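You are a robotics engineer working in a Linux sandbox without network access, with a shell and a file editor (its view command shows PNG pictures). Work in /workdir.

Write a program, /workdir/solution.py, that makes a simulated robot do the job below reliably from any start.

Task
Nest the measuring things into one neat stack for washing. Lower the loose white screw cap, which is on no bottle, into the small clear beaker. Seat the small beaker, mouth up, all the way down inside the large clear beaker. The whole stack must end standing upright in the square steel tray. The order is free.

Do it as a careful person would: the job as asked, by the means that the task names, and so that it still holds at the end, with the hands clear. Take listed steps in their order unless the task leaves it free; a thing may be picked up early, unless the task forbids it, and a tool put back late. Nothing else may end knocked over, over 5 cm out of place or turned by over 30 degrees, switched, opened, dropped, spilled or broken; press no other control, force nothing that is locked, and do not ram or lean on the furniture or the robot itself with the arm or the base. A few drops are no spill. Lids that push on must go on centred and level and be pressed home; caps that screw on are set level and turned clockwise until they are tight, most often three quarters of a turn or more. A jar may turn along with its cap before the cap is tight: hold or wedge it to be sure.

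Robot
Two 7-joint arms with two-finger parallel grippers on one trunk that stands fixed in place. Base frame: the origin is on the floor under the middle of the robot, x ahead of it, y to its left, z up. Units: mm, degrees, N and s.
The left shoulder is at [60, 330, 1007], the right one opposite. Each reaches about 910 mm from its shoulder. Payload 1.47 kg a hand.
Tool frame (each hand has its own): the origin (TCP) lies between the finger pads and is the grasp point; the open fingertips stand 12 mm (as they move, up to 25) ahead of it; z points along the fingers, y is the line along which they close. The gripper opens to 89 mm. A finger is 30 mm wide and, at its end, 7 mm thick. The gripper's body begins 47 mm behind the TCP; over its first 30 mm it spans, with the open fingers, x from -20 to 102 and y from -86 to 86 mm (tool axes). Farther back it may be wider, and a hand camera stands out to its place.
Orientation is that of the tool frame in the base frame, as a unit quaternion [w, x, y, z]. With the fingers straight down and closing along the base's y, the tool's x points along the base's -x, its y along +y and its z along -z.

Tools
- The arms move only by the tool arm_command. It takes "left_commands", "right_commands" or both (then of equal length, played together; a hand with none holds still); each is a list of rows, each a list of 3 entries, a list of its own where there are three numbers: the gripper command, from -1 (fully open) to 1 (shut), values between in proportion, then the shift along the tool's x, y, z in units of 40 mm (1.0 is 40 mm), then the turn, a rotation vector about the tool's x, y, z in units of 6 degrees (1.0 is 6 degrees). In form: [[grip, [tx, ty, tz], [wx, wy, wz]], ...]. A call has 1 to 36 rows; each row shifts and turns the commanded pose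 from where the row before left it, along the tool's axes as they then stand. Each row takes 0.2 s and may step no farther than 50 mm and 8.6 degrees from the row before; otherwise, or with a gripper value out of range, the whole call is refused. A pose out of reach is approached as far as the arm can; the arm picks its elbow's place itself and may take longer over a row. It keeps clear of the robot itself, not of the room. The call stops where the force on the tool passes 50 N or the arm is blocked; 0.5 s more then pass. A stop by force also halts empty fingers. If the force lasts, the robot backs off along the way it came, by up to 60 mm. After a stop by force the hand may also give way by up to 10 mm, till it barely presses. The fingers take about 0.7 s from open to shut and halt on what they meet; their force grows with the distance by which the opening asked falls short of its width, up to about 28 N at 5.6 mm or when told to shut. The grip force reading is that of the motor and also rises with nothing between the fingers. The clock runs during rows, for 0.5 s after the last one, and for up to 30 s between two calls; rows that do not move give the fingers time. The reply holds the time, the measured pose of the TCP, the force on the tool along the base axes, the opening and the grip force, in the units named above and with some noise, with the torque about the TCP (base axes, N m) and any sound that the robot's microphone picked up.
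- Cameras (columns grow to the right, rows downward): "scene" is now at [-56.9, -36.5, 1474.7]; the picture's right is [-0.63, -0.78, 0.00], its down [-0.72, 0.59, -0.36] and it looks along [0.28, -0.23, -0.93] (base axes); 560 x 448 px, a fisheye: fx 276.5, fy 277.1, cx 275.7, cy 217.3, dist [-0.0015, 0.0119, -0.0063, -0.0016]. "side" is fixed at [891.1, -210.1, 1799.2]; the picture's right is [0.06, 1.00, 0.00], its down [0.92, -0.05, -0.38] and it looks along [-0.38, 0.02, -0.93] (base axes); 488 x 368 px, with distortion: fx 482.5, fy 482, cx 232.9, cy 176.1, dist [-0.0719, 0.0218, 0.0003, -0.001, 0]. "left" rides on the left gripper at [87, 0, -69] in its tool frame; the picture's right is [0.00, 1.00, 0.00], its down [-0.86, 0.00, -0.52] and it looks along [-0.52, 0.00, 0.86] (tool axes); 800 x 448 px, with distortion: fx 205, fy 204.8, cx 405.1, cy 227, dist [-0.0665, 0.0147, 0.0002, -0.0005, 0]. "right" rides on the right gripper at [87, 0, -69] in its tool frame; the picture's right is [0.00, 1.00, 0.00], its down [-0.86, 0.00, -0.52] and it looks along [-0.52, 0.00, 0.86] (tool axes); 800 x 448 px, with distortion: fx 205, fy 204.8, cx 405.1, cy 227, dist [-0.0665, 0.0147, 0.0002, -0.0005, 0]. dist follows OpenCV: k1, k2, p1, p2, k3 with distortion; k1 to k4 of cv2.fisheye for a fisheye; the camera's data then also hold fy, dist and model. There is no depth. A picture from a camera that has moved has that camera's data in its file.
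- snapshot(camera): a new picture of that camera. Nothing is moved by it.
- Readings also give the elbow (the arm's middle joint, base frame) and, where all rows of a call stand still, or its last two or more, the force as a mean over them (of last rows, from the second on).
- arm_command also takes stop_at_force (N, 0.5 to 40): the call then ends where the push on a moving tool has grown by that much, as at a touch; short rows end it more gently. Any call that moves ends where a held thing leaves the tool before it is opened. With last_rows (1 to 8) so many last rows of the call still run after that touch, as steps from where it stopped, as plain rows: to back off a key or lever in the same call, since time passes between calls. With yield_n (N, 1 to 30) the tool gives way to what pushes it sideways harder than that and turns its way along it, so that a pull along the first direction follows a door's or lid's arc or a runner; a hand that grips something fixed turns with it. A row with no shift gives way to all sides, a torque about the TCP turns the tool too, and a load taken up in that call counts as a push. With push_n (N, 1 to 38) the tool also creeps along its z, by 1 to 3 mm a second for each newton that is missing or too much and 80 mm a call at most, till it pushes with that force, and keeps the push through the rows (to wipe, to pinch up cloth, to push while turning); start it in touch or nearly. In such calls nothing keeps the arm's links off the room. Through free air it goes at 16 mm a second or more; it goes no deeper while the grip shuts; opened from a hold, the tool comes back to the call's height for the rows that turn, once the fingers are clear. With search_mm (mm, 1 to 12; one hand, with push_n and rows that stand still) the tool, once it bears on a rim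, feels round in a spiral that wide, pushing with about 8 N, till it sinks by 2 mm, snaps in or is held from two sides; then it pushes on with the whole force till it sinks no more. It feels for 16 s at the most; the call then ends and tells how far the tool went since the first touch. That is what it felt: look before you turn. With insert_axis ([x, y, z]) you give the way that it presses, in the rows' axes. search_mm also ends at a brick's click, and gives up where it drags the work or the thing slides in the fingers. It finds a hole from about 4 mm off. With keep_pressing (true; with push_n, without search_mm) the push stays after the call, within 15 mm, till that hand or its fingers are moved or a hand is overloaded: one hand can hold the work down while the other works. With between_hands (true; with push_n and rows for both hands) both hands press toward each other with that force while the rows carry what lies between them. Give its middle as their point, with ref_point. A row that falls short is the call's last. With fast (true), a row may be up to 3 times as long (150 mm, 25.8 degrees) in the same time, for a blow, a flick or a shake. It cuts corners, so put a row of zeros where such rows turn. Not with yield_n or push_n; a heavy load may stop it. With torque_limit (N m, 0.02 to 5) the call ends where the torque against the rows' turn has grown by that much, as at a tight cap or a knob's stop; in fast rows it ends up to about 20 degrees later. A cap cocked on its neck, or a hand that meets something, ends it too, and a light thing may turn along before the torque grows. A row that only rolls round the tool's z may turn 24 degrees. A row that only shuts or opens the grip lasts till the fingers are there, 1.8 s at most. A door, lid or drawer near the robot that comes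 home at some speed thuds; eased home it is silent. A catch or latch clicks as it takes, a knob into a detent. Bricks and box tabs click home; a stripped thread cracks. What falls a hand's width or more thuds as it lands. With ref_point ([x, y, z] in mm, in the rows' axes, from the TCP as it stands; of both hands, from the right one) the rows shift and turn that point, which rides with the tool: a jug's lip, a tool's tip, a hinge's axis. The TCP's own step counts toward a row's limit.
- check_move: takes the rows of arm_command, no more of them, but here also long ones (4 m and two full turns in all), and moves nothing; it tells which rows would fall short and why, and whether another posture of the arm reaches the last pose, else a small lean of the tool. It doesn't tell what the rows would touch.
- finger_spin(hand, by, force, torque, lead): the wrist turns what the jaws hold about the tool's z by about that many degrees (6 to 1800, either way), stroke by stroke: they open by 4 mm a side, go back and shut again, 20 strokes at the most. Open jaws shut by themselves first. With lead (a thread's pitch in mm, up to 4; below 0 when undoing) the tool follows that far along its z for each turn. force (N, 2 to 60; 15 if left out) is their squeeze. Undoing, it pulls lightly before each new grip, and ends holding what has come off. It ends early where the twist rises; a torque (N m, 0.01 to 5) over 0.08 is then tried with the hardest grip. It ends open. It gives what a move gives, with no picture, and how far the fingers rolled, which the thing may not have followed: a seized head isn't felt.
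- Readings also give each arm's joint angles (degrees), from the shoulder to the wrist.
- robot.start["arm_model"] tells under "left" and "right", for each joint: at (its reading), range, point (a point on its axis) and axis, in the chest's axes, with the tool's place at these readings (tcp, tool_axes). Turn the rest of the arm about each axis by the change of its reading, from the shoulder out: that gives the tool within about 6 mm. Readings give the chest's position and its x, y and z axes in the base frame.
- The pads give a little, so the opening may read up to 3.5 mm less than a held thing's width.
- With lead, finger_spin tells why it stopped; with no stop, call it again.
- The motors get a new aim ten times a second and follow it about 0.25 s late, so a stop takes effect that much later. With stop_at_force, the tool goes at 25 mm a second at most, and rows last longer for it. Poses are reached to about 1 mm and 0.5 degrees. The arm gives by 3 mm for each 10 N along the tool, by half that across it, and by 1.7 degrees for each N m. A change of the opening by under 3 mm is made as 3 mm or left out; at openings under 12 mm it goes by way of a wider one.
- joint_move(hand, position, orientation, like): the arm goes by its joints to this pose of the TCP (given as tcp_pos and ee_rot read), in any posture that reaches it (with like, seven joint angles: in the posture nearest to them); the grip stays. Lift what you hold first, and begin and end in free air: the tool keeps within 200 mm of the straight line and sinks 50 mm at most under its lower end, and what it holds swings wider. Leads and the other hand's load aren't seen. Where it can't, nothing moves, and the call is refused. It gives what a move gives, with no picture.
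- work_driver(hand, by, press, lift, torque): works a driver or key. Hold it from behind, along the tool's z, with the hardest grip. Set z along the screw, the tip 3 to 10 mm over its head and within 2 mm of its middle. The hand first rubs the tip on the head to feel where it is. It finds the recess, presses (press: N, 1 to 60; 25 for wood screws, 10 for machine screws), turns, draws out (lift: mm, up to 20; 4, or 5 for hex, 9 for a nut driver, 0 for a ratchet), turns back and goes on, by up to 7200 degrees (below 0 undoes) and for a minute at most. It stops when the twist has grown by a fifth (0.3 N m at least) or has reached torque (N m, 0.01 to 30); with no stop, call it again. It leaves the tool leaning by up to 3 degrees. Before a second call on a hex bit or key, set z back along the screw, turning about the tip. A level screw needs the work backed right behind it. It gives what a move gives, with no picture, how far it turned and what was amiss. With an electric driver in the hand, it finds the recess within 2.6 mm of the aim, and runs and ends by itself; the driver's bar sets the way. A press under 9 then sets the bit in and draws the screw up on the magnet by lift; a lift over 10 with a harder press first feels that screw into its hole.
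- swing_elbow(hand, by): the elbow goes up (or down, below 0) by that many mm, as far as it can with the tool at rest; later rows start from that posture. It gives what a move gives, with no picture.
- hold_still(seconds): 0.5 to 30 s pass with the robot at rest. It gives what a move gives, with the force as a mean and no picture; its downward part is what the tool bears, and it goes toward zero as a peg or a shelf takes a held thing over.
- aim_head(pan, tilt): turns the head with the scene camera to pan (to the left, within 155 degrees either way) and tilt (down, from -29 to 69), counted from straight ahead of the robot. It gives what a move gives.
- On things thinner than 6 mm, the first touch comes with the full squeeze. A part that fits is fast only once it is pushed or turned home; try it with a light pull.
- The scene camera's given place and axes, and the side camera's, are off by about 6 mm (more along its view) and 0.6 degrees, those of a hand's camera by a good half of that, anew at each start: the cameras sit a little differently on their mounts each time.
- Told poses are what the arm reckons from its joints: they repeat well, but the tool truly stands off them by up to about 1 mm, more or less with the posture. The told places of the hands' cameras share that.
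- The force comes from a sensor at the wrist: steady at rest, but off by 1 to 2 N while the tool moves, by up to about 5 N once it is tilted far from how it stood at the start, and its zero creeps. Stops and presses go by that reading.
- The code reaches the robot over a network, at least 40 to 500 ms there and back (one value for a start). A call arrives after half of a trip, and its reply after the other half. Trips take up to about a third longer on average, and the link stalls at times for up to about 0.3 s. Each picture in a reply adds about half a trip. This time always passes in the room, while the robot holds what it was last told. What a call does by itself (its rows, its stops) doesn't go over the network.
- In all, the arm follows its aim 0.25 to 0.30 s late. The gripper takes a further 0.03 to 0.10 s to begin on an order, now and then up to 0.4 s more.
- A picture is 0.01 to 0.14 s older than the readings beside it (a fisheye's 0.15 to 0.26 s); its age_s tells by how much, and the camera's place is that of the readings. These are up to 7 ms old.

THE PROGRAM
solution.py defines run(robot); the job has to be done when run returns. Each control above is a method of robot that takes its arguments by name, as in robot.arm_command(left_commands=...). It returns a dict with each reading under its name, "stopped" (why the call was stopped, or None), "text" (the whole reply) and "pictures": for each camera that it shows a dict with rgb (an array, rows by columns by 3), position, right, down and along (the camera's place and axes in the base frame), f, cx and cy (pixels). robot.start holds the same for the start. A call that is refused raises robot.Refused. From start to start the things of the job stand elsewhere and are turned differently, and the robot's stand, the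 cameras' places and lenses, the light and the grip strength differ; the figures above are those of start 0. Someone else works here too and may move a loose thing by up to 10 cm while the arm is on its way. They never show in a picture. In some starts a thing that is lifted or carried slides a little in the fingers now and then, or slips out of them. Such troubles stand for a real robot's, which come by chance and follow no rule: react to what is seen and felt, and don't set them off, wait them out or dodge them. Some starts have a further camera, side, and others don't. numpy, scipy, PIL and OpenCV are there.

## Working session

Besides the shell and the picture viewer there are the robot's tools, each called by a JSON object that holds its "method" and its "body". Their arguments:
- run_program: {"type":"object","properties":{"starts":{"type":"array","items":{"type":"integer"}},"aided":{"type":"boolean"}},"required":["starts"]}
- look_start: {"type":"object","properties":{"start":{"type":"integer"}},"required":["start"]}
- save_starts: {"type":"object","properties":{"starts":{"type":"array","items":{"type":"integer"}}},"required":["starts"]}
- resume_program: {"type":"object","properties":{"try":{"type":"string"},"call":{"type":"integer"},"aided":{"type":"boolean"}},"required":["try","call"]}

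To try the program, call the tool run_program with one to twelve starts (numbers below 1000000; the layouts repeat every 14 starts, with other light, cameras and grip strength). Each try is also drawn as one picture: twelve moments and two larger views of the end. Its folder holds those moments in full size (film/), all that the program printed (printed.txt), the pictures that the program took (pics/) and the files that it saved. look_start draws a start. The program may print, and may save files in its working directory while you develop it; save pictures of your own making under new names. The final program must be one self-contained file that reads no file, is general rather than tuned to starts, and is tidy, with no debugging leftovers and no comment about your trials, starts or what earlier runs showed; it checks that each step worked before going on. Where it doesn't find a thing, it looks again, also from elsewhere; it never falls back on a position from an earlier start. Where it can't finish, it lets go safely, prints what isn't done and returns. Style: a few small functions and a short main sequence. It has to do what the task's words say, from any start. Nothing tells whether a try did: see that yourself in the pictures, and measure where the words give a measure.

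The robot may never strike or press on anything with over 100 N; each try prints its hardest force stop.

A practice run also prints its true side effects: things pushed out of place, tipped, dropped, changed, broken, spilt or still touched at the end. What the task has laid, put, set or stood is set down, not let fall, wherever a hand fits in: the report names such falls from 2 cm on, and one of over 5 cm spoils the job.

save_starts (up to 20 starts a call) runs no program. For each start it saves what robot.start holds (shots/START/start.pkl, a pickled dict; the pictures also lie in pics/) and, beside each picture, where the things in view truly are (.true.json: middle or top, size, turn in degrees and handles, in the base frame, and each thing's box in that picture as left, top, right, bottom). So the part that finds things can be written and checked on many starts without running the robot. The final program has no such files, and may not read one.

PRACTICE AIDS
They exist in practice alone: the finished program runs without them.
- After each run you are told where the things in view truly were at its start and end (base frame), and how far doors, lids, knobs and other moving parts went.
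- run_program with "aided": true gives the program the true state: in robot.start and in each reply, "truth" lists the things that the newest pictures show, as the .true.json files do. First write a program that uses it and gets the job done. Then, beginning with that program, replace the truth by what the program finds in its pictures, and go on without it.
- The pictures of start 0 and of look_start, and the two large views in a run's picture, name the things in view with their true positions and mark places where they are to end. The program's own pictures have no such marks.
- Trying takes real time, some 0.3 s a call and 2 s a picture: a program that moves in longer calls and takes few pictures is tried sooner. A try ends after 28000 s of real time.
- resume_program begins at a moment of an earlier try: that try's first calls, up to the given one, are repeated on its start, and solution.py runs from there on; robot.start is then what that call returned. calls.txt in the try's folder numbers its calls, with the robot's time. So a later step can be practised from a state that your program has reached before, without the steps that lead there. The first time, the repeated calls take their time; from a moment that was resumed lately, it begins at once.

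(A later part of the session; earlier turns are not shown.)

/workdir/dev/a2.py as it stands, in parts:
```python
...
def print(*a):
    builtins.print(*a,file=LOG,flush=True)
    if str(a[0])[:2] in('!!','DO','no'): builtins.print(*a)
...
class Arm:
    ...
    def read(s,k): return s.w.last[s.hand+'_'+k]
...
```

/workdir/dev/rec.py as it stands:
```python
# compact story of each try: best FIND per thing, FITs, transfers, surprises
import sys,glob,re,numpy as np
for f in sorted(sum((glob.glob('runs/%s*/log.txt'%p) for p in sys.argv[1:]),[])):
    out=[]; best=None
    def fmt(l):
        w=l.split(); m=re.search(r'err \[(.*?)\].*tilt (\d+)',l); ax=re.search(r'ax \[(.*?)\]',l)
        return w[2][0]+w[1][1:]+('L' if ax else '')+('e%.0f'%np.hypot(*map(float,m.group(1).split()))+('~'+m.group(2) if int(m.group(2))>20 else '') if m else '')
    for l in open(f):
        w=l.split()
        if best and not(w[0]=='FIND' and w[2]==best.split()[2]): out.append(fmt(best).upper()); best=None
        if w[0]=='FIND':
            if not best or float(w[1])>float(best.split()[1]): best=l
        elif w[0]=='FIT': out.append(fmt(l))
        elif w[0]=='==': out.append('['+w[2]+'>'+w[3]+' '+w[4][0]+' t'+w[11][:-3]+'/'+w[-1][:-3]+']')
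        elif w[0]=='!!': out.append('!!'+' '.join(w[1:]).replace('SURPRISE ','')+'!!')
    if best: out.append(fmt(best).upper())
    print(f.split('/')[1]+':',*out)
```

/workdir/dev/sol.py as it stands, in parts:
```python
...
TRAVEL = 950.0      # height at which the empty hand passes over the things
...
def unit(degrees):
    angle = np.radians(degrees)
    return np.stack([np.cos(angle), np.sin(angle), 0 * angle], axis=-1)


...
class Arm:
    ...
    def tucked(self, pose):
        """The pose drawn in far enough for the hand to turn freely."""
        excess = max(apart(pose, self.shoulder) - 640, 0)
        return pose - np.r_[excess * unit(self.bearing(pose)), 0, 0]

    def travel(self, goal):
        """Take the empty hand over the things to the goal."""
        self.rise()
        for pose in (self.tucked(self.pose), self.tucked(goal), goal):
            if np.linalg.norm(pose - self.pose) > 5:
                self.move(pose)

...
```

{"method": "run_program", "body": {"starts": [56,58,59,61], "aided": true}}

```text
start 56: the program ran to its end; ended at 276 s after 145 calls; force stops 0; side effects: none; picture: runs/019_start56/film.png
truly, at the start (base frame, mm): spare screw cap middle [658.0, -67.0, 789.0], turned -155.0 degrees; beaker small top [622.0, 25.0, 784.0], turned 69.0 degrees; small beaker middle [622.0, 25.0, 808.0], turned 69.0 degrees; beaker top [739.0, 0.0, 784.0], turned -53.0 degrees; large beaker middle [739.0, 0.0, 824.0], turned -53.0 degrees; drip tray top [673.0, -447.0, 784.0], turned -98.0 degrees
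truly, at the end (base frame, mm): spare screw cap middle [668.0, -447.0, 801.0], turned 139.0 degrees; beaker small top [669.0, -445.0, 792.0], turned 27.0 degrees; small beaker middle [669.0, -445.0, 816.0], turned 27.0 degrees; beaker top [674.0, -440.0, 788.0], turned -88.0 degrees; large beaker middle [674.0, -440.0, 828.0], turned -88.0 degrees; drip tray top [673.0, -447.0, 784.0], turned -98.0 degrees; drip tray middle [673.0, -447.0, 791.0], turned -98.0 degrees; overcap middle [853.0, 435.0, 914.0], turned -78.0 degrees; clear square bottle pump head middle [853.0, 435.0, 916.0], slid to -0.0 (shut 0.0, open 5.0); short treatment pump middle [853.0, 435.0, 848.0], turned -78.0 degrees
truly, parts that move: clear square bottle pump head slides from 0 (shut) to 5 (open) mm: -0 at the start, -0 to -0 on the way, -0 at the end; clear lotion sample bottle pump head slides from 0 (shut) to 5 (open) mm: -0 at the start, -0 to -0 on the way, -0 at the end; clear round bottle pump head slides from 0 (shut) to 5 (open) mm: -0 at the start, -0 to -0 on the way, -0 at the end; first spare pump head slides from 0 (shut) to 5 (open) mm: -0 at the start, -0 to -0 on the way, -0 at the end

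start 58: the program ran to its end; ended at 290 s after 141 calls; force stops 0; side effects: none; picture: runs/019_start58/film.png
truly, at the start (base frame, mm): spare screw cap middle [725.0, 505.0, 789.0], turned 27.0 degrees; beaker small top [544.0, 369.0, 784.0], turned 19.0 degrees; small beaker middle [544.0, 369.0, 808.0], turned 19.0 degrees; beaker top [648.0, -4.0, 784.0], turned -129.0 degrees; large beaker middle [648.0, -4.0, 824.0], turned -129.0 degrees; drip tray top [639.0, -195.0, 784.0], turned 89.0 degrees; drip tray middle [639.0, -195.0, 791.0], turned 89.0 degrees
truly, at the end (base frame, mm): spare screw cap middle [650.0, -198.0, 801.0], turned -28.0 degrees; beaker small top [649.0, -197.0, 792.0], turned -27.0 degrees; small beaker middle [649.0, -197.0, 816.0], turned -27.0 degrees; beaker top [649.0, -188.0, 788.0], turned -141.0 degrees; large beaker middle [649.0, -188.0, 828.0], turned -141.0 degrees; drip tray top [639.0, -195.0, 784.0], turned 89.0 degrees; clear square bottle pump head middle [803.0, 485.0, 916.0], slid to -0.0 (shut 0.0, open 5.0); short treatment pump middle [803.0, 485.0, 848.0], turned -78.0 degrees; drip tray middle [639.0, -195.0, 791.0], turned 89.0 degrees; square bottle middle [803.0, 485.0, 838.0], turned -78.0 degrees; stirring paddle middle [785.0, -508.0, 784.0], turned -87.0 degrees
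truly, parts that move: clear square bottle pump head slides from 0 (shut) to 5 (open) mm: -0 at the start, -0 to -0 on the way, -0 at the end; clear lotion sample bottle pump head slides from 0 (shut) to 5 (open) mm: -0 at the start, -0 to -0 on the way, -0 at the end; clear round bottle pump head slides from 0 (shut) to 5 (open) mm: -0 at the start, -0 to -0 on the way, -0 at the end; brown slim bottle pump head slides from 0 (shut) to 5 (open) mm: -0 at the start, -0 to -0 on the way, -0 at the end; first spare pump head slides from 0 (shut) to 5 (open) mm: -0 at the start, -0 to -0 on the way, -0 at the end
Trouble: the cap is not where it should be.

start 59: the program ran to its end; ended at 275 s after 145 calls; force stops 0; side effects: none; picture: runs/019_start59/film.png
truly, at the start (base frame, mm): spare screw cap middle [585.0, 205.0, 789.0], turned -24.0 degrees; beaker small top [714.0, 177.0, 784.0], turned 136.0 degrees; small beaker middle [714.0, 177.0, 808.0], turned 136.0 degrees; beaker top [622.0, -73.0, 784.0], turned 107.0 degrees; large beaker middle [622.0, -73.0, 824.0], turned 107.0 degrees; drip tray top [750.0, -398.0, 784.0], turned -96.0 degrees
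truly, at the end (base frame, mm): spare screw cap middle [753.0, -400.0, 801.0], turned -96.0 degrees; beaker small top [756.0, -401.0, 792.0], turned 64.0 degrees; small beaker middle [755.0, -401.0, 816.0], turned 64.0 degrees; beaker top [758.0, -392.0, 788.0], turned 79.0 degrees; large beaker middle [758.0, -392.0, 828.0], turned 79.0 degrees; drip tray top [750.0, -398.0, 784.0], turned -96.0 degrees; drip tray middle [750.0, -398.0, 791.0], turned -96.0 degrees; overcap middle [853.0, 435.0, 914.0], turned -78.0 degrees; clear square bottle pump head middle [853.0, 435.0, 916.0], slid to -0.0 (shut 0.0, open 5.0); short treatment pump middle [853.0, 435.0, 848.0], turned -78.0 degrees
truly, parts that move: clear square bottle pump head slides from 0 (shut) to 5 (open) mm: -0 at the start, -0 to -0 on the way, -0 at the end; clear lotion sample bottle pump head slides from 0 (shut) to 5 (open) mm: -0 at the start, -0 to -0 on the way, -0 at the end; clear round bottle pump head slides from 0 (shut) to 5 (open) mm: -0 at the start, -0 to -0 on the way, -0 at the end; first spare pump head slides from 0 (shut) to 5 (open) mm: -0 at the start, -0 to -0 on the way, -0 at the end; scale tare key slides from 0 (shut) to 2 (open) mm: -0 at the start, -0 to -0 on the way, -0 at the end
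Trouble: the cap is not where it should be.

start 61: the program ran to its end; ended at 303 s after 156 calls; force stops 0; side effects: none; picture: runs/019_start61/film.png
truly, at the start (base frame, mm): spare screw cap middle [645.0, 414.0, 789.0], turned -128.0 degrees; beaker small top [528.0, 70.0, 784.0], turned 71.0 degrees; small beaker middle [528.0, 70.0, 808.0], turned 71.0 degrees; beaker top [672.0, 317.0, 784.0], turned -141.0 degrees; large beaker middle [672.0, 317.0, 824.0], turned -141.0 degrees; drip tray top [620.0, -138.0, 784.0], turned -57.0 degrees; drip tray middle [620.0, -138.0, 791.0], turned -57.0 degrees
truly, at the end (base frame, mm): spare screw cap middle [629.0, -134.0, 801.0], turned 178.0 degrees; beaker small top [627.0, -132.0, 792.0], turned 58.0 degrees; small beaker middle [627.0, -132.0, 816.0], turned 58.0 degrees; beaker top [627.0, -127.0, 788.0], turned -177.0 degrees; large beaker middle [627.0, -127.0, 828.0], turned -177.0 degrees; drip tray top [620.0, -138.0, 784.0], turned -57.0 degrees; overcap middle [803.0, 485.0, 914.0], turned -78.0 degrees; clear square bottle pump head middle [803.0, 485.0, 916.0], slid to -0.0 (shut 0.0, open 5.0); short treatment pump middle [803.0, 485.0, 848.0], turned -78.0 degrees; square bottle middle [803.0, 485.0, 838.0], turned -78.0 degrees; drip tray middle [620.0, -138.0, 791.0], turned -57.0 degrees; stirring paddle middle [785.0, -525.0, 784.0], turned -87.0 degrees
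truly, parts that move: clear square bottle pump head slides from 0 (shut) to 5 (open) mm: -0 at the start, -0 to -0 on the way, -0 at the end; clear lotion sample bottle pump head slides from 0 (shut) to 5 (open) mm: -0 at the start, -0 to -0 on the way, -0 at the end; clear round bottle pump head slides from 0 (shut) to 5 (open) mm: -0 at the start, -0 to -0 on the way, -0 at the end; brown slim bottle pump head slides from 0 (shut) to 5 (open) mm: -0 at the start, -0 to -0 on the way, -0 at the end; first spare pump head slides from 0 (shut) to 5 (open) mm: -0 at the start, -0 to -0 on the way, -0 at the end
Trouble: the thing slipped out of the fingers.
```

```bash
cd /workdir && wc dev/sol.py && sed -n 1,260p dev/sol.py
```

```text
  719  4168 33726 dev/sol.py
"""Nest the screw cap in the small beaker, that in the large one, and stand the stack in the tray.

Lengths are in mm and angles in degrees. A hand's pose is (x, y, z, yaw, tilt): yaw is the heading
of its camera side, and tilt swings the fingers from straight down toward that side.
"""
from collections import namedtuple
from contextlib import suppress
from operator import itemgetter

import cv2
import numpy as np
from scipy.spatial.transform import Rotation

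BENCH = 780.0       # height of the bench top
FLOOR = 4.0         # thickness of a beaker's or the tray's bottom
TRAVEL = 950.0      # height at which the empty hand passes over the things
HEADROOM = 19.0     # kept under a carried thing
ATTEMPTS = 8
UP = np.array([0.0, 0.0, 1.0])

Thing = namedtuple("Thing", "centre axis")
score_of = itemgetter(0)
Shape = namedtuple("Shape", "foot radius height")
SHAPES = {"tray": Shape(140, 140, 21), "large": Shape(34.2, 35.2, 88.2),
          "small": Shape(20.2, 21.2, 56), "cap": Shape(13.5, 13.5, 18)}
BEAKERS = ("small", "large")
HOSTS = {"cap": "small", "small": "large", "large": "tray"}
FADING = {"tray": 1.4, "large": 1.25, "small": 1.0}     # how much fainter a thing looks inside these
CLEAR_MATCH = 0.6   # a likeness that only the thing itself reaches
NAMES = {"cap": "cap", "small": "small beaker", "large": "large beaker", "tray": "tray"}

# The held point lies `rise` over the thing's centre, `ahead` of the TCP and `aside` of it.
# It should bear no higher than `slack` over its place, which allows for sliding in the fingers.
Grip = namedtuple("Grip", "rise ahead aside opening widths release slack tilts")
GRIPS = {"cap": Grip(4, 20, 0, 50, (14, 35), 33, 6, (0, 10, 20, 30)),
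         "small": Grip(12, 11, 0, 70, (37, 46), 70, 22, (0, 10, 20, 30)),
         "large": Grip(32, 0, 0, 89, (64, 75), 89, 28, (0, 10, 20, 30))}
WALL_GRIP = Grip(9, 25, 15.6, 24, (7, 15), 22, 22, (0,))
NESTING_GRIPS = {"cap": GRIPS["cap"]._replace(tilts=(0, 10)), "small": WALL_GRIP, "large": GRIPS["large"]}
RIGHTING = ((-15, 75), (0, 75), (10, 75))   # tilts to take a fallen beaker and to set it on its foot
INSET = 7.0         # the small beaker sits off centre to leave room for the outer finger

# Poses of the left hand, mirrored for the right one; the second round follows a fruitless first.
HOME = (450, 430, 1060, -120, 0)
SURVEYS = (((590, 470, 1000, -145, 0), (600, 260, 990, -165, 0), (590, 60, 990, -180, 0),
            (590, 100, 980, -90, 0)),
           ((530, 130, 1010, -180, 0), (630, 360, 1000, -150, 0), (600, 560, 1010, -110, 0)))
MAP = np.moveaxis(np.mgrid[400:1000:2, -750:750:2], 0, -1).astype(float)
# An outline's points lie round the mouth, round the foot and up two flanks, at these levels.
PART = np.repeat([0, 1, 2, 3], [24, 24, 6, 6])
LEVEL = np.r_[np.ones(24), np.zeros(24), np.tile(np.linspace(0.1, 0.9, 6), 2)]
FINGER_EDGES = np.array([((-12, 45.2, 12), (12, 45.2, 12)), ((-15, 45, -18), (-15, 45, 9)),
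                         ((15, 52.2, 9), (15, 52.2, -3)), ((15, 47, 10.8), (15, 50, 10.8))])


class Surprise(Exception):
    """What is seen or felt is not what the step needs."""


# ---------------------------------------------------------------- geometry

def unit(degrees):
    angle = np.radians(degrees)
    return np.stack([np.cos(angle), np.sin(angle), 0 * angle], axis=-1)


def heading(vector, near=0.0):
    return near + (np.degrees(np.arctan2(vector[1], vector[0])) - near + 180) % 360 - 180


def apart(points, point):
    return np.linalg.norm(points[..., :2] - point[:2], axis=-1)


def lattice(reach, step, dimensions=2):
    line = np.arange(-reach, reach + step / 2, step)
    return np.stack(np.meshgrid(*[line] * dimensions), axis=-1).reshape(-1, dimensions)


def frame_of(pose):
    return Rotation.from_euler("ZY", [pose[3], -pose[4]], degrees=True).as_matrix() * [1, -1, -1]


def at_height(pose, z):
    return np.r_[pose[:2], z, pose[3:]]


def hand_points(opening):
    """Points on the underside of the fingers, their links, the body and the wrist (tool frame)."""
    half = opening / 2
    tip = np.sqrt(55 ** 2 - (half - 9) ** 2) - 30
    slabs = ((-15, 15, half, half + 13, tip), (-20, 20, half, half + 42, -25),
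             (-38, 38, 0, 60, -47), (38, 102, 0, 28, -47),
             *((-45, 45, 0, 45, z) for z in (-110, -170, -230)))
    return np.array([(x, side * y, z) for x0, x1, y0, y1, z in slabs for side in (-1, 1)
                     for x in np.linspace(x0, x1, 4) for y in np.linspace(y0, y1, 4)])


def half_height(name, axis):
    return SHAPES[name].height / 2 if axis[2] else SHAPES[name].radius


def hull_points(name, thing):
    """Points round both ends of a cap or beaker."""
    across = np.linalg.svd([thing.axis])[2][1:]
    ring = SHAPES[name].radius * unit(np.arange(0, 360, 22.5))[:, :2] @ across
    half = SHAPES[name].height / 2 * thing.axis
    return thing.centre + np.vstack([ring - half, ring + half])


# ---------------------------------------------------------------- seeing

class View:
    """A hand camera's picture: brightness against the wood, bare wood, and what the hand hides."""

    def __init__(self, picture, shift=np.zeros(3)):
        self.picture = picture
        self.axes = np.float32([picture[key] for key in ("right", "down", "along")])
        self.eye = picture["position"] + shift @ self.axes
        rgb = cv2.GaussianBlur(np.float32(picture["rgb"]), (0, 0), 0.8)
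        self.grey = rgb @ np.float32([0.1, 0.4, 0.5])
        gripper_white = np.median(rgb[425:445, 330:470], axis=(0, 1))
        red, _, blue = cv2.split(cv2.blur(rgb + 5, (3, 3)) / (gripper_white + 5))
        self.redness = np.log(red / blue)
        self.wood = np.float32(self.redness > 0.26)
        self.light = np.log(self.grey + 10)
        self.light -= np.average(self.light, weights=self.wood + 1e-6)
        self.clear = cv2.erode(np.float32(self.grey > 32), np.ones((7, 7)))
        self.clear[:250], self.clear[375:] = 1, 0

    def project(self, points):
        """Pixels of points in the room, as column + 1j * row."""
        x, y, z = np.moveaxis(np.float32(points - self.eye) @ self.axes.T, -1, 0)
        x, y = (np.clip(value / np.maximum(z, 1), -4, 4) for value in (x, y))
        k1, k2, p1, p2 = map(float, self.picture["dist"][:4])
        r2 = x * x + y * y
        scale = 1 + r2 * (k1 + k2 * r2) + 2 * (p1 * y + p2 * x)
        return (self.picture["f"] * (x * scale + p2 * r2) + self.picture["cx"]
                + 1j * (self.picture["fy"] * (y * scale + p1 * r2) + self.picture["cy"]))

    def edges(self, points, neighbours, middles):
        """Pixels of points on an outline, and unit steps across it, away from the middles."""
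        pixels = self.project(points)
        across = 1j * (self.project(neighbours) - pixels)
        across *= np.sign(((pixels - self.project(middles)) * across.conj()).real)
        return pixels, across / (abs(across) + 1e-9)

    def hide(self, points):
        pixels = self.project(points)
        cv2.fillConvexPoly(self.clear, cv2.convexHull(np.int32(np.c_[pixels.real, pixels.imag])), 0)


def sample(image, pixels):
    return cv2.remap(image, np.float32(pixels.real), np.float32(pixels.imag), cv2.INTER_LINEAR)


def camera_shift(pictures, tcp, frame):
    """How far the camera sits off its told place, from where it sees the open fingers.

    The brightest of several pictures leaves only the fingers dark. The pose is the last one's.
    """
    view = View(dict(pictures[-1], rgb=np.max([picture["rgb"] for picture in pictures], axis=0)))
    starts, ends = np.vstack([FINGER_EDGES, FINGER_EDGES * [1, -1, 1]]).swapaxes(0, 1)
    points = np.vstack(np.linspace(starts, ends, 8))
    neighbours = points + np.tile(ends - starts, (8, 1)) / 50
    middles = np.sign(points) * [0, 48, 0]
    image, shift = np.sqrt(view.grey), np.zeros(3)
    for reach, step in ((10, 1), (1.2, 0.2)):
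        shifts = shift + lattice(reach, step, 3)
        origins = tcp - (shifts @ view.axes)[:, None]
        pixels, out = view.edges(*(origins + p @ frame.T for p in (points, neighbours, middles)))
        contrast = sample(image, pixels + 1.5 * out) - sample(image, pixels - 1.5 * out)
        shift = shifts[contrast.mean(axis=1).argmax()]
    return shift


def outline(view, name, centres, axis):
    """Outline pixels of a round thing at each centre, steps outward, and which are outermost."""
    foot, radius, height = SHAPES[name]
    sight = view.eye - centres
    facing = sight - np.outer(sight @ axis, axis)
    distance = np.linalg.norm(facing, axis=1, keepdims=True) + 1e-6
    spokes = np.stack([facing, np.cross(axis, facing)], axis=1) / distance[:, None]
    grazing = (foot + (radius - foot) * (sight @ axis / height + 0.5))[:, None] / distance
    flank = np.arccos(np.clip(grazing, -1, 1))
    angle = np.where(PART < 2, np.radians(15 * np.arange(len(PART))), flank * (5 - 2 * PART))

    def points(angle, level):
        angle, level = np.float32(angle), level[:, None]
        spoke = np.stack([np.cos(angle), np.sin(angle)], axis=-1) @ np.float32(spokes)
        return centres[:, None] + (level - 0.5) * height * axis + (foot + (radius - foot) * level) * spoke

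    onward = points(angle + 0.02 * (PART < 2), LEVEL + 0.02 * (PART >= 2))
    middles = centres[:, None] + (LEVEL[:, None] - 0.5) * height * axis
    end_in_view = (2 * LEVEL - 1) * (sight @ axis)[:, None] > height / 2
    outermost = np.where(PART < 2, (np.cos(angle) > grazing) != end_in_view, abs(grazing) < 0.9)
    return *view.edges(points(angle, LEVEL), onward, middles), outermost


def beaker_evidence(view, name, centres, axis):
    """Fit and weight of outline points: all is brighter inside, but the lip is a bright line."""
    pixels, out, outermost = outline(view, name, centres, axis)
    inner, middle, outer = (sample(view.light, pixels + step * out) for step in (-2, 0, 2))
    line, step = middle - (inner + outer) / 2, inner - outer
    return (np.tanh(np.where(PART == 0, line / 0.025, step / 0.08)),
            sample(view.clear, pixels) * (outermost | (PART == 0) | (PART == 1) & (axis[2] > 0)))


def cap_evidence(view, centres, axis, hollow):
    """Fit and weight of outline points; the top is white, or only its rim where the hollow faces up."""
    pixels, out, outermost = outline(view, "cap", centres, axis)
    inner, outer = (sample(view.light, pixels + step * out) for step in (-2, 2))
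    if hollow:
        line = sample(view.light, pixels - 0.7 * out) - (sample(view.light, pixels - 3 * out) + outer) / 2
        fit = np.tanh(np.where(PART == 0, line / 0.1, (inner - outer) / 0.15))
    else:
        top = sample(view.light, view.project(centres[:, None] + half_height("cap", axis) * UP))
        fit = np.tanh((inner - outer) / 0.2) * np.clip((top - 0.6) / 0.3, 0, 1)
    return fit, sample(view.clear, pixels) * (outermost | (PART == 0) & (axis[2] > 0))


def tray_evidence(view, centres, turn):
    """Fit and weight of points round the tray's rim: steel is greyer and brighter than the bench."""
    angles = np.arange(0, 360, 7.5)
    rim = unit(angles + turn) * 114 / np.linalg.norm(unit(angles), 5, axis=1, keepdims=True)
    inner, outer = (view.project(centres[:, None] + 10 * UP + size * rim) for size in (0.92, 1.08))
    greyer = sample(view.redness, outer) - sample(view.redness, inner)
    brighter = sample(view.light, inner) - sample(view.light, outer)
    return np.tanh(greyer / 0.15 + brighter), sample(view.clear, outer) * sample(view.clear, inner)


def likeness(views, name, centres, axis):
    """How well the views, the near ones most, show the thing at each centre: 1 at best."""
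    def pooled(evidence):
        total, count = 0, 0.15
        for view in views:
            fit, weight = evidence(view)
            nearness = (250 / np.linalg.norm(centres - view.eye, axis=1)) ** 2
            total = total + nearness * (fit * weight).mean(axis=1)
            count = count + nearness * weight.mean(axis=1)
        return total / count

    if name == "tray":
        return np.max([pooled(lambda view: tray_evidence(view, centres, turn))
                       for turn in range(0, 90, 10)], axis=0)
    if name == "cap":
        return np.max([pooled(lambda view: cap_evidence(view, centres, axis, hollow))
                       for hollow in range(2 if axis[2] else 1)], axis=0)
    return pooled(lambda view: beaker_evidence(view, name, centres, axis))


class Scene:
    """Where the things are and where the bench is bare.

    The search ends at a beaker that has fallen over, since the smaller things may be lying in it.
    """

    def __init__(self, views, needed, done):
        wood = np.zeros(MAP.shape[:2], bool)
        for view in views:
```

```bash
cd /workdir && sed -n 260,780p dev/sol.py
```

```text
        for view in views:
            wood |= sample(view.wood * view.clear, view.project(np.insert(MAP, 2, BENCH, 2))) > 0.9
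        self.front = MAP[np.argmax(wood.mean(axis=1) > 0.3), 0, 0]
        self.room = 2 * cv2.distanceTransform(np.uint8(wood), cv2.DIST_L2, 5)
        self.clutter = ~wood & (MAP[..., 0] > self.front + 10)
        self.things, self.fallen = {}, None
        for name, shape in SHAPES.items():
            thing = self.things[name] = self.find(views, name, needed, name in done)
            self.clutter &= apart(MAP, thing.centre) > shape.radius + 20
            if name in BEAKERS and not thing.axis[2]:
                self.fallen = name
                break

    def find(self, views, name, needed, put_away):
        """What was put into its host shows faintly there, so it is in it unless it is seen elsewhere."""
        score, thing = self.search(views, name, 10 if name == "tray" else 3, [UP])
        if put_away and score < CLEAR_MATCH:
            return Thing(self.resting(name, self.things[HOSTS[name]].centre), UP)
        if name in BEAKERS and score < CLEAR_MATCH:
            lying_score, lying = self.search(views, name, 6, unit(np.arange(0, 360, 15)))
            if lying_score > max(score + 0.1, CLEAR_MATCH):
                return lying
        if score < needed:
            raise Surprise(f"the {NAMES[name]} was not found")
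        return thing

    def search(self, views, name, step, axes):
        """Scan the front of the bench patch by patch and refine the most promising matches."""
        spots = np.mgrid[-640:640:step, self.front:self.front + 340:step][::-1].reshape(2, -1).T
        matches = [self.best_match(views, name, patch, [axis])
                   for patch in np.array_split(spots, 100 // step) for axis in axes]
        matches.sort(key=score_of)
        return max((self.refined(views, name, thing, 2 * step) for _, thing in matches[-5:]), key=score_of)

    def best_match(self, views, name, spots, axes):
        """The score and the pose of the best match among these spots and axes."""
        matches = []
        for axis in axes:
            centres = self.resting(name, spots, axis)
            scores = likeness(views, name, centres, axis)
            for host in self.larger(name):
                scores[self.within(centres, host)] *= FADING[host]
                scores[self.clashes(name, centres, axis, host)] = 0
            matches.append((scores.max(), Thing(centres[scores.argmax()], axis)))
        return max(matches, key=score_of)

    def refined(self, views, name, thing, reach):
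        """The best match near the thing. A cap may lie any way up, which one view cannot tell."""
        for reach, turn in ((reach, 5), (reach / 8, 1)):
            if name == "cap" and (len(views) > 1 or self.nested(name)):
                axes = [UP, *unit(np.arange(-90, 90, 15))]
            else:
                axes = [UP] if thing.axis[2] else unit(heading(thing.axis) + turn * np.arange(-3, 4))
            spots = thing.centre[:2] + lattice(reach, reach / 10)
            score, thing = self.best_match(views, name, spots, axes)
        return score, thing

    def confirm(self, view, name):
        """Check that the thing is about where it is thought to be, and measure its place anew."""
        score, thing = self.refined([view], name, self.things[name], 15)
        if score < (0.4 if name in BEAKERS else 0.55):
            raise Surprise(f"the {NAMES[name]} is not where it should be")
        self.things[name] = thing

    def larger(self, name):
        return [other for other in self.things if SHAPES[other].radius > SHAPES[name].radius]

    def within(self, points, host):
        thing = self.things[host]
        return (apart(points, thing.centre) < min(SHAPES[host].radius, 60)) & (thing.axis[2] > 0)

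    def clashes(self, name, centres, axis, host):
        """Where the thing would cut through the wall of a standing beaker."""
        beyond = apart(centres, self.things[host].centre) - SHAPES[host].radius
        fits = (beyond < 3 - SHAPES[name].radius) & (name == "cap" or axis[2] > 0)
        return (beyond < SHAPES[name].radius - 6) & ~fits & (host in BEAKERS)

    def nested(self, name):
        thing = self.things.get(name)
        return thing is not None and name != self.fallen and self.within(thing.centre, HOSTS[name])

    def stack(self, name):
        """The thing and what it has in it."""
        return [name] + [inner for guest, host in HOSTS.items()
                         if host == name and self.nested(guest) for inner in self.stack(guest)]

    def resting(self, name, spots, axis=UP):
        """Centres of the thing as it would rest at these spots, on the bench or in larger things."""
        floors = sum(self.within(spots, other) for other in self.larger(name))
        z = BENCH + FLOOR * floors + half_height(name, axis)
        return np.concatenate([spots[..., :2], 0 * spots[..., :1] + np.expand_dims(z, -1)], axis=-1)

    def surface(self, points, margin, ignored):
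        """Height of what stands under each point or within the margin of it."""
        heights = np.full(len(points), BENCH)
        for name in self.things.keys() - set(ignored):
            (centre, axis), (_, radius, height) = self.things[name], SHAPES[name]
            over = apart(points, centre) < np.hypot(radius, 0 if axis[2] else height / 2) + margin
            heights[over] = np.maximum(heights[over], centre[2] + half_height(name, axis))
        return heights

    def crowding(self, points, ignored):
        """A cost for a hand at these points; infinite where it would touch a known thing."""
        near = [(self.surface(points, margin, ignored) > points[:, 2]).any() for margin in (4, 14, 28)]
        cells = np.clip((points[:, :2] - MAP[0, 0]) / 2, 0, np.array(MAP.shape[:2]) - 1).astype(int)
        return np.inf if near[0] else 5 * sum(near) + 30 * self.clutter[tuple(cells.T)].mean()

    def free_spots(self, name):
        """Places on bare wood with room for the thing and the hand."""
        radius = SHAPES[name].radius
        spots = MAP[::10, ::10][self.room[::10, ::10] > radius + 20]
        return spots[self.surface(spots, radius + 45, self.stack(name)) == BENCH]


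# ---------------------------------------------------------------- moving

class Arm:
    def __init__(self, robot, hand, side):
        self.robot, self.hand, self.side = robot, hand, side
        self.shoulder = np.array([60.0, 330.0 * side, 1007.0])
        self.mirror = np.array([1, side, 1, side, 1])
        self.grip = -1.0
        self.shift = None   # of the camera from its told place
        self.load = None    # points of the held thing in the tool frame
        self.failed = []    # poses in which something went wrong
        self.note(robot.start)

    def note(self, reply):
        tcp = np.array(reply[f"{self.hand}_tcp_pos"])
        self.frame = Rotation.from_quat(np.roll(reply[f"{self.hand}_ee_rot"], -1)).as_matrix()
        yaw = heading(np.cross(UP, self.frame[:, 1]), self.bearing(tcp))
        self.pose = np.r_[tcp, yaw, np.degrees(np.arctan2(self.frame[2, 0], -self.frame[2, 2]))]
        self.opening = reply[f"{self.hand}_opening"]

    def order(self, control, **arguments):
        try:
            reply = control(**arguments)
        except self.robot.Refused as refusal:
            raise Surprise(f"a move of the {self.hand} arm was refused ({refusal})") from refusal
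        self.note(reply)
        return reply

    def bearing(self, point):
        return heading(point[:2] - self.shoulder[:2])

    def reaches(self, pose):
        fingers = frame_of(pose)[:, 2]
        outward = unit(self.bearing(pose))
        outward -= fingers * (outward @ fingers)
        wrist = pose[:3] - 247 * fingers - 76 * outward / np.linalg.norm(outward)
        return np.linalg.norm(wrist - self.shoulder) < 636 and abs(pose[3] - self.bearing(pose)) < 166

    def unfold(self):
        """Go home with the elbow up, a posture from which the whole bench can be worked."""
        pose = HOME * self.mirror
        if self.pose[2] < pose[2] - 20:
            self.rise()
            self.play(self.rows_to(self.tucked(self.pose), 40))
            self.play(self.rows_to(pose, 40))
        bearing = self.bearing(pose)
        self.order(self.robot.joint_move, hand=self.hand, position=pose[:3].tolist(),
                   orientation=np.roll(Rotation.from_matrix(frame_of(pose)).as_quat(), 1).tolist(),
                   like=[-self.side * bearing, 5, 0, 100, 0, 80, self.side * (pose[3] - bearing)])

    def play(self, rows, **options):
        """Run the rows; tell whether they were stopped."""
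        for first in range(0, len(rows), 36):
            options[f"{self.hand}_commands"] = rows[first:first + 36]
            reply = self.order(self.robot.arm_command, **options)
            if self.load is not None and self.opening < 4:
                self.load = None
                raise Surprise("the thing slipped out of the fingers")
            if reply["stopped"]:
                return True
        return False

    def rows_to(self, goal, step):
        change = goal - self.pose
        count = int(max(np.linalg.norm(change[:3]) / step, np.linalg.norm(change[3:]) / 7.5)) + 1
        frames = [self.frame] + [frame_of(pose) for pose in np.linspace(self.pose, goal, count + 1)[1:]]
        return [[self.grip, (change[:3] @ before / count / 40).tolist(),
                 (Rotation.from_matrix(before.T @ after).as_rotvec(degrees=True) / 6).tolist()]
                for before, after in zip(frames, frames[1:])]

    def move(self, goal):
        stopped = self.play(self.rows_to(goal, 40 if self.load is None else 25))
        if stopped or np.linalg.norm((goal - self.pose)[:3]) > 8:
            raise Surprise(f"the {self.hand} hand did not get where it was sent")

    def feel(self, goal):
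        """Go slowly toward the goal; tell whether something was touched."""
        return self.play(self.rows_to(goal, 4), stop_at_force=3)

    def jaws(self, opening):
        self.grip, self.load = 1 - 2 * opening / 89, None
        self.play([[self.grip, [0, 0, 0], [0, 0, 0]]])

    def rise(self):
        if self.pose[2] < TRAVEL - 5:
            self.play(self.rows_to(at_height(self.pose, TRAVEL), 20))

    def tucked(self, pose):
        """The pose drawn in far enough for the hand to turn freely."""
        excess = max(apart(pose, self.shoulder) - 640, 0)
        return pose - np.r_[excess * unit(self.bearing(pose)), 0, 0]

    def travel(self, goal):
        """Take the empty hand over the things to the goal."""
        self.rise()
        for pose in (self.tucked(self.pose), self.tucked(goal), goal):
            if np.linalg.norm(pose - self.pose) > 5:
                self.move(pose)

    def picture(self):
        return self.robot.snapshot(camera=self.hand)["pictures"][self.hand]

    def look(self):
        return View(self.picture(), self.shift)

    def look_at(self, point):
        """A view of the point from above and from the robot's side, where clear plastic shows best."""
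        bearing = self.bearing(point)
        self.travel(self.tucked(np.r_[(point - 20 * unit(bearing))[:2], TRAVEL, bearing - 150 * self.side, 0]))
        return self.look()


# ---------------------------------------------------------------- planning

Plan = namedtuple("Plan", "cost arm grip pick place")


def holding_pose(thing, grip, yaw, tilt):
    frame = frame_of((0, 0, 0, yaw, tilt))
    tcp = thing.centre + grip.rise * thing.axis + grip.aside * frame[:, 1] - grip.ahead * frame[:, 2]
    return np.r_[tcp, yaw, tilt]


def best_stance(arm, scene, thing, grip, tilt, ignored):
    """The cost and pose of the least crowded way to hold the thing with this tilt."""
    bearing = arm.bearing(thing.centre)
    if thing.axis[2]:
        turns = np.arange(-45, 46, 15) if tilt else np.arange(-150, 151, 15)
    else:
        turns = [heading(thing.axis, bearing) - bearing]
    points = hand_points(grip.opening)
    best = (np.inf, None)
    for turn in turns:
        pose = holding_pose(thing, grip, bearing + turn, tilt)
        if arm.reaches(pose) and arm.reaches(at_height(pose, TRAVEL)):
            awkward = abs(turn) / 20 + abs(tilt) / 2 if tilt else abs(turn + 135 * arm.side) / 30
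            repeats = sum(np.linalg.norm(pose - failed) < 25 for failed in arm.failed)
            cost = awkward + 6 * repeats + scene.crowding(pose[:3] + points @ frame_of(pose).T, ignored)
            best = min(best, (cost, pose), key=lambda stance: stance[0])
    return best


def plan_move(arms, scene, name, goal, grip, ignored):
    """The best way to stand the thing with its centre at the goal, or None."""
    thing, plans = scene.things[name], []
    for pick_tilt, place_tilt in RIGHTING if name == scene.fallen else zip(grip.tilts, grip.tilts):
        for arm in arms:
            pick_cost, pick = best_stance(arm, scene, thing, grip, pick_tilt, scene.stack(name))
            if pick is not None:
                cost, place = best_stance(arm, scene, Thing(goal, UP), grip, place_tilt, ignored)
                if place is not None:
                    plans.append(Plan(pick_cost + cost, arm, grip, pick, place))
    return min(plans, key=lambda plan: plan.cost, default=None)


def plan_nesting(arms, scene, name):
    host = HOSTS[name]
    goal = scene.resting(name, scene.things[host].centre)
    ignored = scene.stack(name) + [other for other in SHAPES if scene.within(goal, other)]
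    if name == "cap":
        # The fingers do not fit into the beaker: they come down on its rim.
        goal[2] = scene.things[host].centre[2] + SHAPES[host].height / 2 + 1
    return plan_move(arms, scene, name, goal, NESTING_GRIPS[name], ignored)


def plan_setting_aside(arms, scene, name, partner):
    """A move to bare wood within easy reach of the arm that is nearest to the partner."""
    shoulder = min((arm.shoulder for arm in arms), key=lambda at: apart(at, scene.things[partner].centre))
    spots = scene.free_spots(name)
    way = apart(spots, scene.things[name].centre)
    for spot in spots[np.argsort(abs(way - 80) + 5 * np.maximum(apart(spots, shoulder) - 620, 0))][:40]:
        plan = plan_move(arms, scene, name, scene.resting(name, spot), GRIPS[name], scene.stack(name))
        if plan:
            return plan
    return None


# ---------------------------------------------------------------- the job

def survey(arms, done):
    """Find all things; if one is missing or doubtful, look from more places."""
    views = []
    for poses, needed in zip(SURVEYS, (0.55, 0.4)):
        for arm in arms:
            arm.unfold()
            arm.jaws(89)
        for arm in arms:
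            make_way(arms, arm)
            pictures = []
            for pose in poses:
                arm.travel(pose * arm.mirror)
                pictures.append(arm.picture())
            if arm.shift is None:
                arm.shift = camera_shift(pictures, arm.pose[:3], arm.frame)
            views += [View(picture, arm.shift) for picture in pictures]
        try:
            return Scene(views, needed, done)
        except Surprise:
            if poses is SURVEYS[-1]:
                raise


def make_way(arms, working):
    for arm in arms:
        if arm is not working:
            arm.travel(HOME * arm.mirror)


def take(scene, name, plan):
    """Grip the thing after a last look from just above it."""
    arm, grip = plan.arm, plan.grip
    arm.travel(at_height(plan.pick, TRAVEL))
    arm.jaws(grip.opening)
    hover = hull_points(name, scene.things[name])[:, 2].max() + 40
    arm.move(at_height(plan.pick, hover))
    scene.confirm(arm.look(), name)
    thing = scene.things[name]
    yaw = plan.pick[3] if thing.axis[2] else heading(thing.axis, plan.pick[3])
    pick = holding_pose(thing, grip, yaw, plan.pick[4])
    arm.move(at_height(pick, hover))
    if arm.feel(pick) and arm.pose[2] > pick[2] + 3:
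        raise Surprise(f"the fingers met something on their way to the {NAMES[name]}")
    arm.jaws(0)
    if not grip.widths[0] < arm.opening < grip.widths[1]:
        arm.jaws(grip.opening)
        raise Surprise(f"the fingers missed the {NAMES[name]}")
    arm.load = (hull_points(name, thing) - arm.pose[:3]) @ arm.frame


def carry(scene, name, arm, place):
    """Bring the load over its place, keeping it low until something has to be cleared."""
    points = np.vstack([arm.load, hand_points(arm.opening)])
    path = np.linspace(arm.pose, place, 50)
    offsets = (points @ frame_of(pose).T for pose in path)
    heights = HEADROOM + np.array([
        (scene.surface(pose[:3] + offset, 14, scene.stack(name)) - offset[:, 2]).max()
        for pose, offset in zip(path, offsets)])
    low = heights[0] = max(heights[0], arm.pose[2] + 5)
    last_low, high = np.argmax(np.append(heights[1:] > low + 3, True)), heights.max()
    for index, height in ((0, low), (last_low, low), (last_low, high), (-1, high)):
        goal = at_height(path[index], height)
        if np.linalg.norm(goal - arm.pose) > 4:
            arm.move(goal)


def deliver(scene, name, plan, host):
    """Take the load to its place, lower it till it bears and let go; return where it is."""
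    arm, place = plan.arm, plan.place.copy()
    carry(scene, name, arm, place)
    if host:
        view, load = arm.look(), arm.pose[:3] + arm.load @ arm.frame.T
        view.hide(load)
        scene.confirm(view, host)
        place[:2] = (arm.pose[:3] + scene.things[host].centre - load.mean(axis=0))[:2]
        arm.move(at_height(place, arm.pose[2]))
    if plan.grip is WALL_GRIP:
        place[:3] -= INSET * arm.frame[:, 1]
    touched = arm.feel(at_height(place, place[2] - 8))
    if not touched or arm.pose[2] > place[2] + plan.grip.slack:
        raise Surprise(f"the {NAMES[name]} did not come to rest where it should")
    spot = arm.pose[:3] + arm.frame @ arm.load.mean(axis=0)
    arm.jaws(plan.grip.release)
    return spot


def put_back(scene, name, plan):
    arm = plan.arm
    with suppress(Surprise):
        carry(scene, name, arm, plan.pick)
    if arm.load is not None:
        arm.feel(at_height(arm.pose, plan.pick[2] - 8))
        arm.jaws(plan.grip.opening)


def check_placed(scene, name, view, spot, host):
    """See that the thing stands at the spot, in its host if any; what it had in it has come along."""
    contents = scene.stack(name)[1:]
    if host:
        scene.confirm(view, host)
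    scene.things[name] = Thing(scene.resting(name, spot), UP)
    scene.confirm(view, name)
    for inner in contents:
        scene.things[inner] = Thing(scene.resting(inner, scene.things[name].centre), UP)
    if host and not scene.nested(name):
        raise Surprise(f"the {NAMES[name]} is not in the {NAMES[host]}")


def transfer(arms, scene, name, plan, host=None):
    """Carry the plan out and check the result; a thing that cannot be placed goes back."""
    arm = plan.arm
    make_way(arms, arm)
    try:
        take(scene, name, plan)
        spot = deliver(scene, name, plan, host)
    except Surprise:
        arm.failed += [plan.pick, plan.place]
        if arm.load is not None:
            put_back(scene, name, plan)
        raise
    check_placed(scene, name, arm.look_at(spot), spot, host)


def stand_up(arms, scene, name):
    plan = plan_setting_aside(arms, scene, name, name)
    if not plan:
        raise Surprise(f"the {NAMES[name]} lies where it cannot be stood up")
    transfer(arms, scene, name, plan)


def nest(arms, scene, name):
    """Put the thing into its host, first moving aside what is too far off or in the way."""
    host = HOSTS[name]
    pairs = [(name, host)] if host == "tray" else [(name, host), (host, name)]
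    pairs.sort(key=lambda pair: -min(apart(arm.shoulder, scene.things[pair[0]].centre) for arm in arms))
    for mover, partner in pairs + [("large", "tray"), (None, None)]:
        plan = plan_nesting(arms, scene, name)
        if plan:
            return transfer(arms, scene, name, plan, host)
        plan = mover and plan_setting_aside(arms, scene, mover, partner)
        if plan:
            transfer(arms, scene, mover, plan)
    raise Surprise(f"no hand can bring the {NAMES[name]} to the {NAMES[host]}")


def run(robot):
    arms = [Arm(robot, "right", -1), Arm(robot, "left", 1)]
    undone = list(HOSTS)
    for _ in range(ATTEMPTS):
        try:
            scene = survey(arms, HOSTS.keys() - set(undone))
            undone = [name for name in HOSTS if not scene.nested(name)]
            if scene.fallen:
                stand_up(arms, scene, scene.fallen)
                continue
            while undone:
                nest(arms, scene, undone[0])
                undone.pop(0)
            break
        except Surprise as trouble:
            print(f"Trouble: {trouble}.")
            arms.reverse()      # in case one arm stands in the other's way
    for arm in arms:
        with suppress(Surprise):
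            arm.unfold()
    for name in undone:
        print(f"Not done: the {NAMES[name]} is not known to be in the {NAMES[HOSTS[name]]}.")
```

```bash
cd /workdir && ls runs | tail -8 && python3 dev/rec.py 019 | cut -c1-220 | head -120; awk '{ if (length($0) > 110) print FILENAME": "FNR": "length($0) }' dev/sol.py; python3 -m pyflakes dev/sol.py 2>&1 | head
```

```text
018_start50
018_start51
018_start52
018_start53
019_start56
019_start58
019_start59
019_start61
019_start56: T.85E4 L.67E1 S.83E1 C.89E3 [cap>None l t30/30] c.93e2 c.84e4 [cap>small r t10/10] c.93e1 s.91e0 s.82e1 c.76e1 [small>None r t30/30] s.93e1 s.81e1 [large>None l t20/20] l.90e1 l.66e1 [small>large r t0/0] s.8
019_start58: T.90E5 L.81E1 S.81E2 C.85E1 [cap>None l t30/30] c.22e52 !!the cap is not where it should be!! T.89E6 L.81E1 S.81E1 C.85E3 [cap>small l t10/10] c.83e1 s.84e2 s.82e1 c.80e1 [small>None l t30/30] s.92e2 s.85e2 
019_start59: T.87E2 L.80E1 S.73E1 C.93E1 [cap>None r t30/30] c.18e68 !!the cap is not where it should be!! T.88E1 L.81E0 S.74E1 C.94E1 [cap>small l t10/10] c.92e1 s.91e1 s.86e1 c.79e1 [small>None l t30/30] s.91e1 s.86e1 
019_start61: T.82E6 L.68E3 S.64E3 C.83E4 [cap>None l t30/30] c.91e2 c.82e3 [cap>small l t10/10] c.80e1 !!the thing slipped out of the fingers!! T.82E6 L.68E2 S.63E2 C.91E1 [cap>small l t10/10] c.90e2 s.82e2 s.84e2 c.76e2
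dev/sol.py: 482: 111
python3.13: No module named pyflakes
```

```bash
cd /workdir && python3 - <<'E'
import re,ast
p='dev/sol.py'; s=open(p).read()
old='''        self.travel(self.tucked(np.r_[(point - 20 * unit(bearing))[:2], TRAVEL, bearing - 150 * self.side, 0]))
'''
new='''        x, y, _ = point - 20 * unit(bearing)
        self.travel(self.tucked(np.array([x, y, TRAVEL, bearing - 150 * self.side, 0])))
'''
assert old in s
s=s.replace(old,new); open(p,'w').write(s)
t=ast.parse(s)
defs=[n.name for n in ast.walk(t) if isinstance(n,(ast.FunctionDef,ast.ClassDef))]+[x.id for n in t.body if isinstance(n,ast.Assign) for x in n.targets if isinstance(x,ast.Name)]
print([d for d in defs if len(re.findall(r'\b'+d+r'\b',s))<2])
print(max(map(len,s.splitlines())))
E
cp dev/sol.py solution.py && python3 -c "import solution" && md5sum solution.py && grep -n "open(\|truth\|pickle\|print(" solution.py
```

```text
['run']
107
b8229838e68c5a80c8253662582aecc0  solution.py
714:            print(f"Trouble: {trouble}.")
720:        print(f"Not done: the {NAMES[name]} is not known to be in the {NAMES[HOSTS[name]]}.")
```

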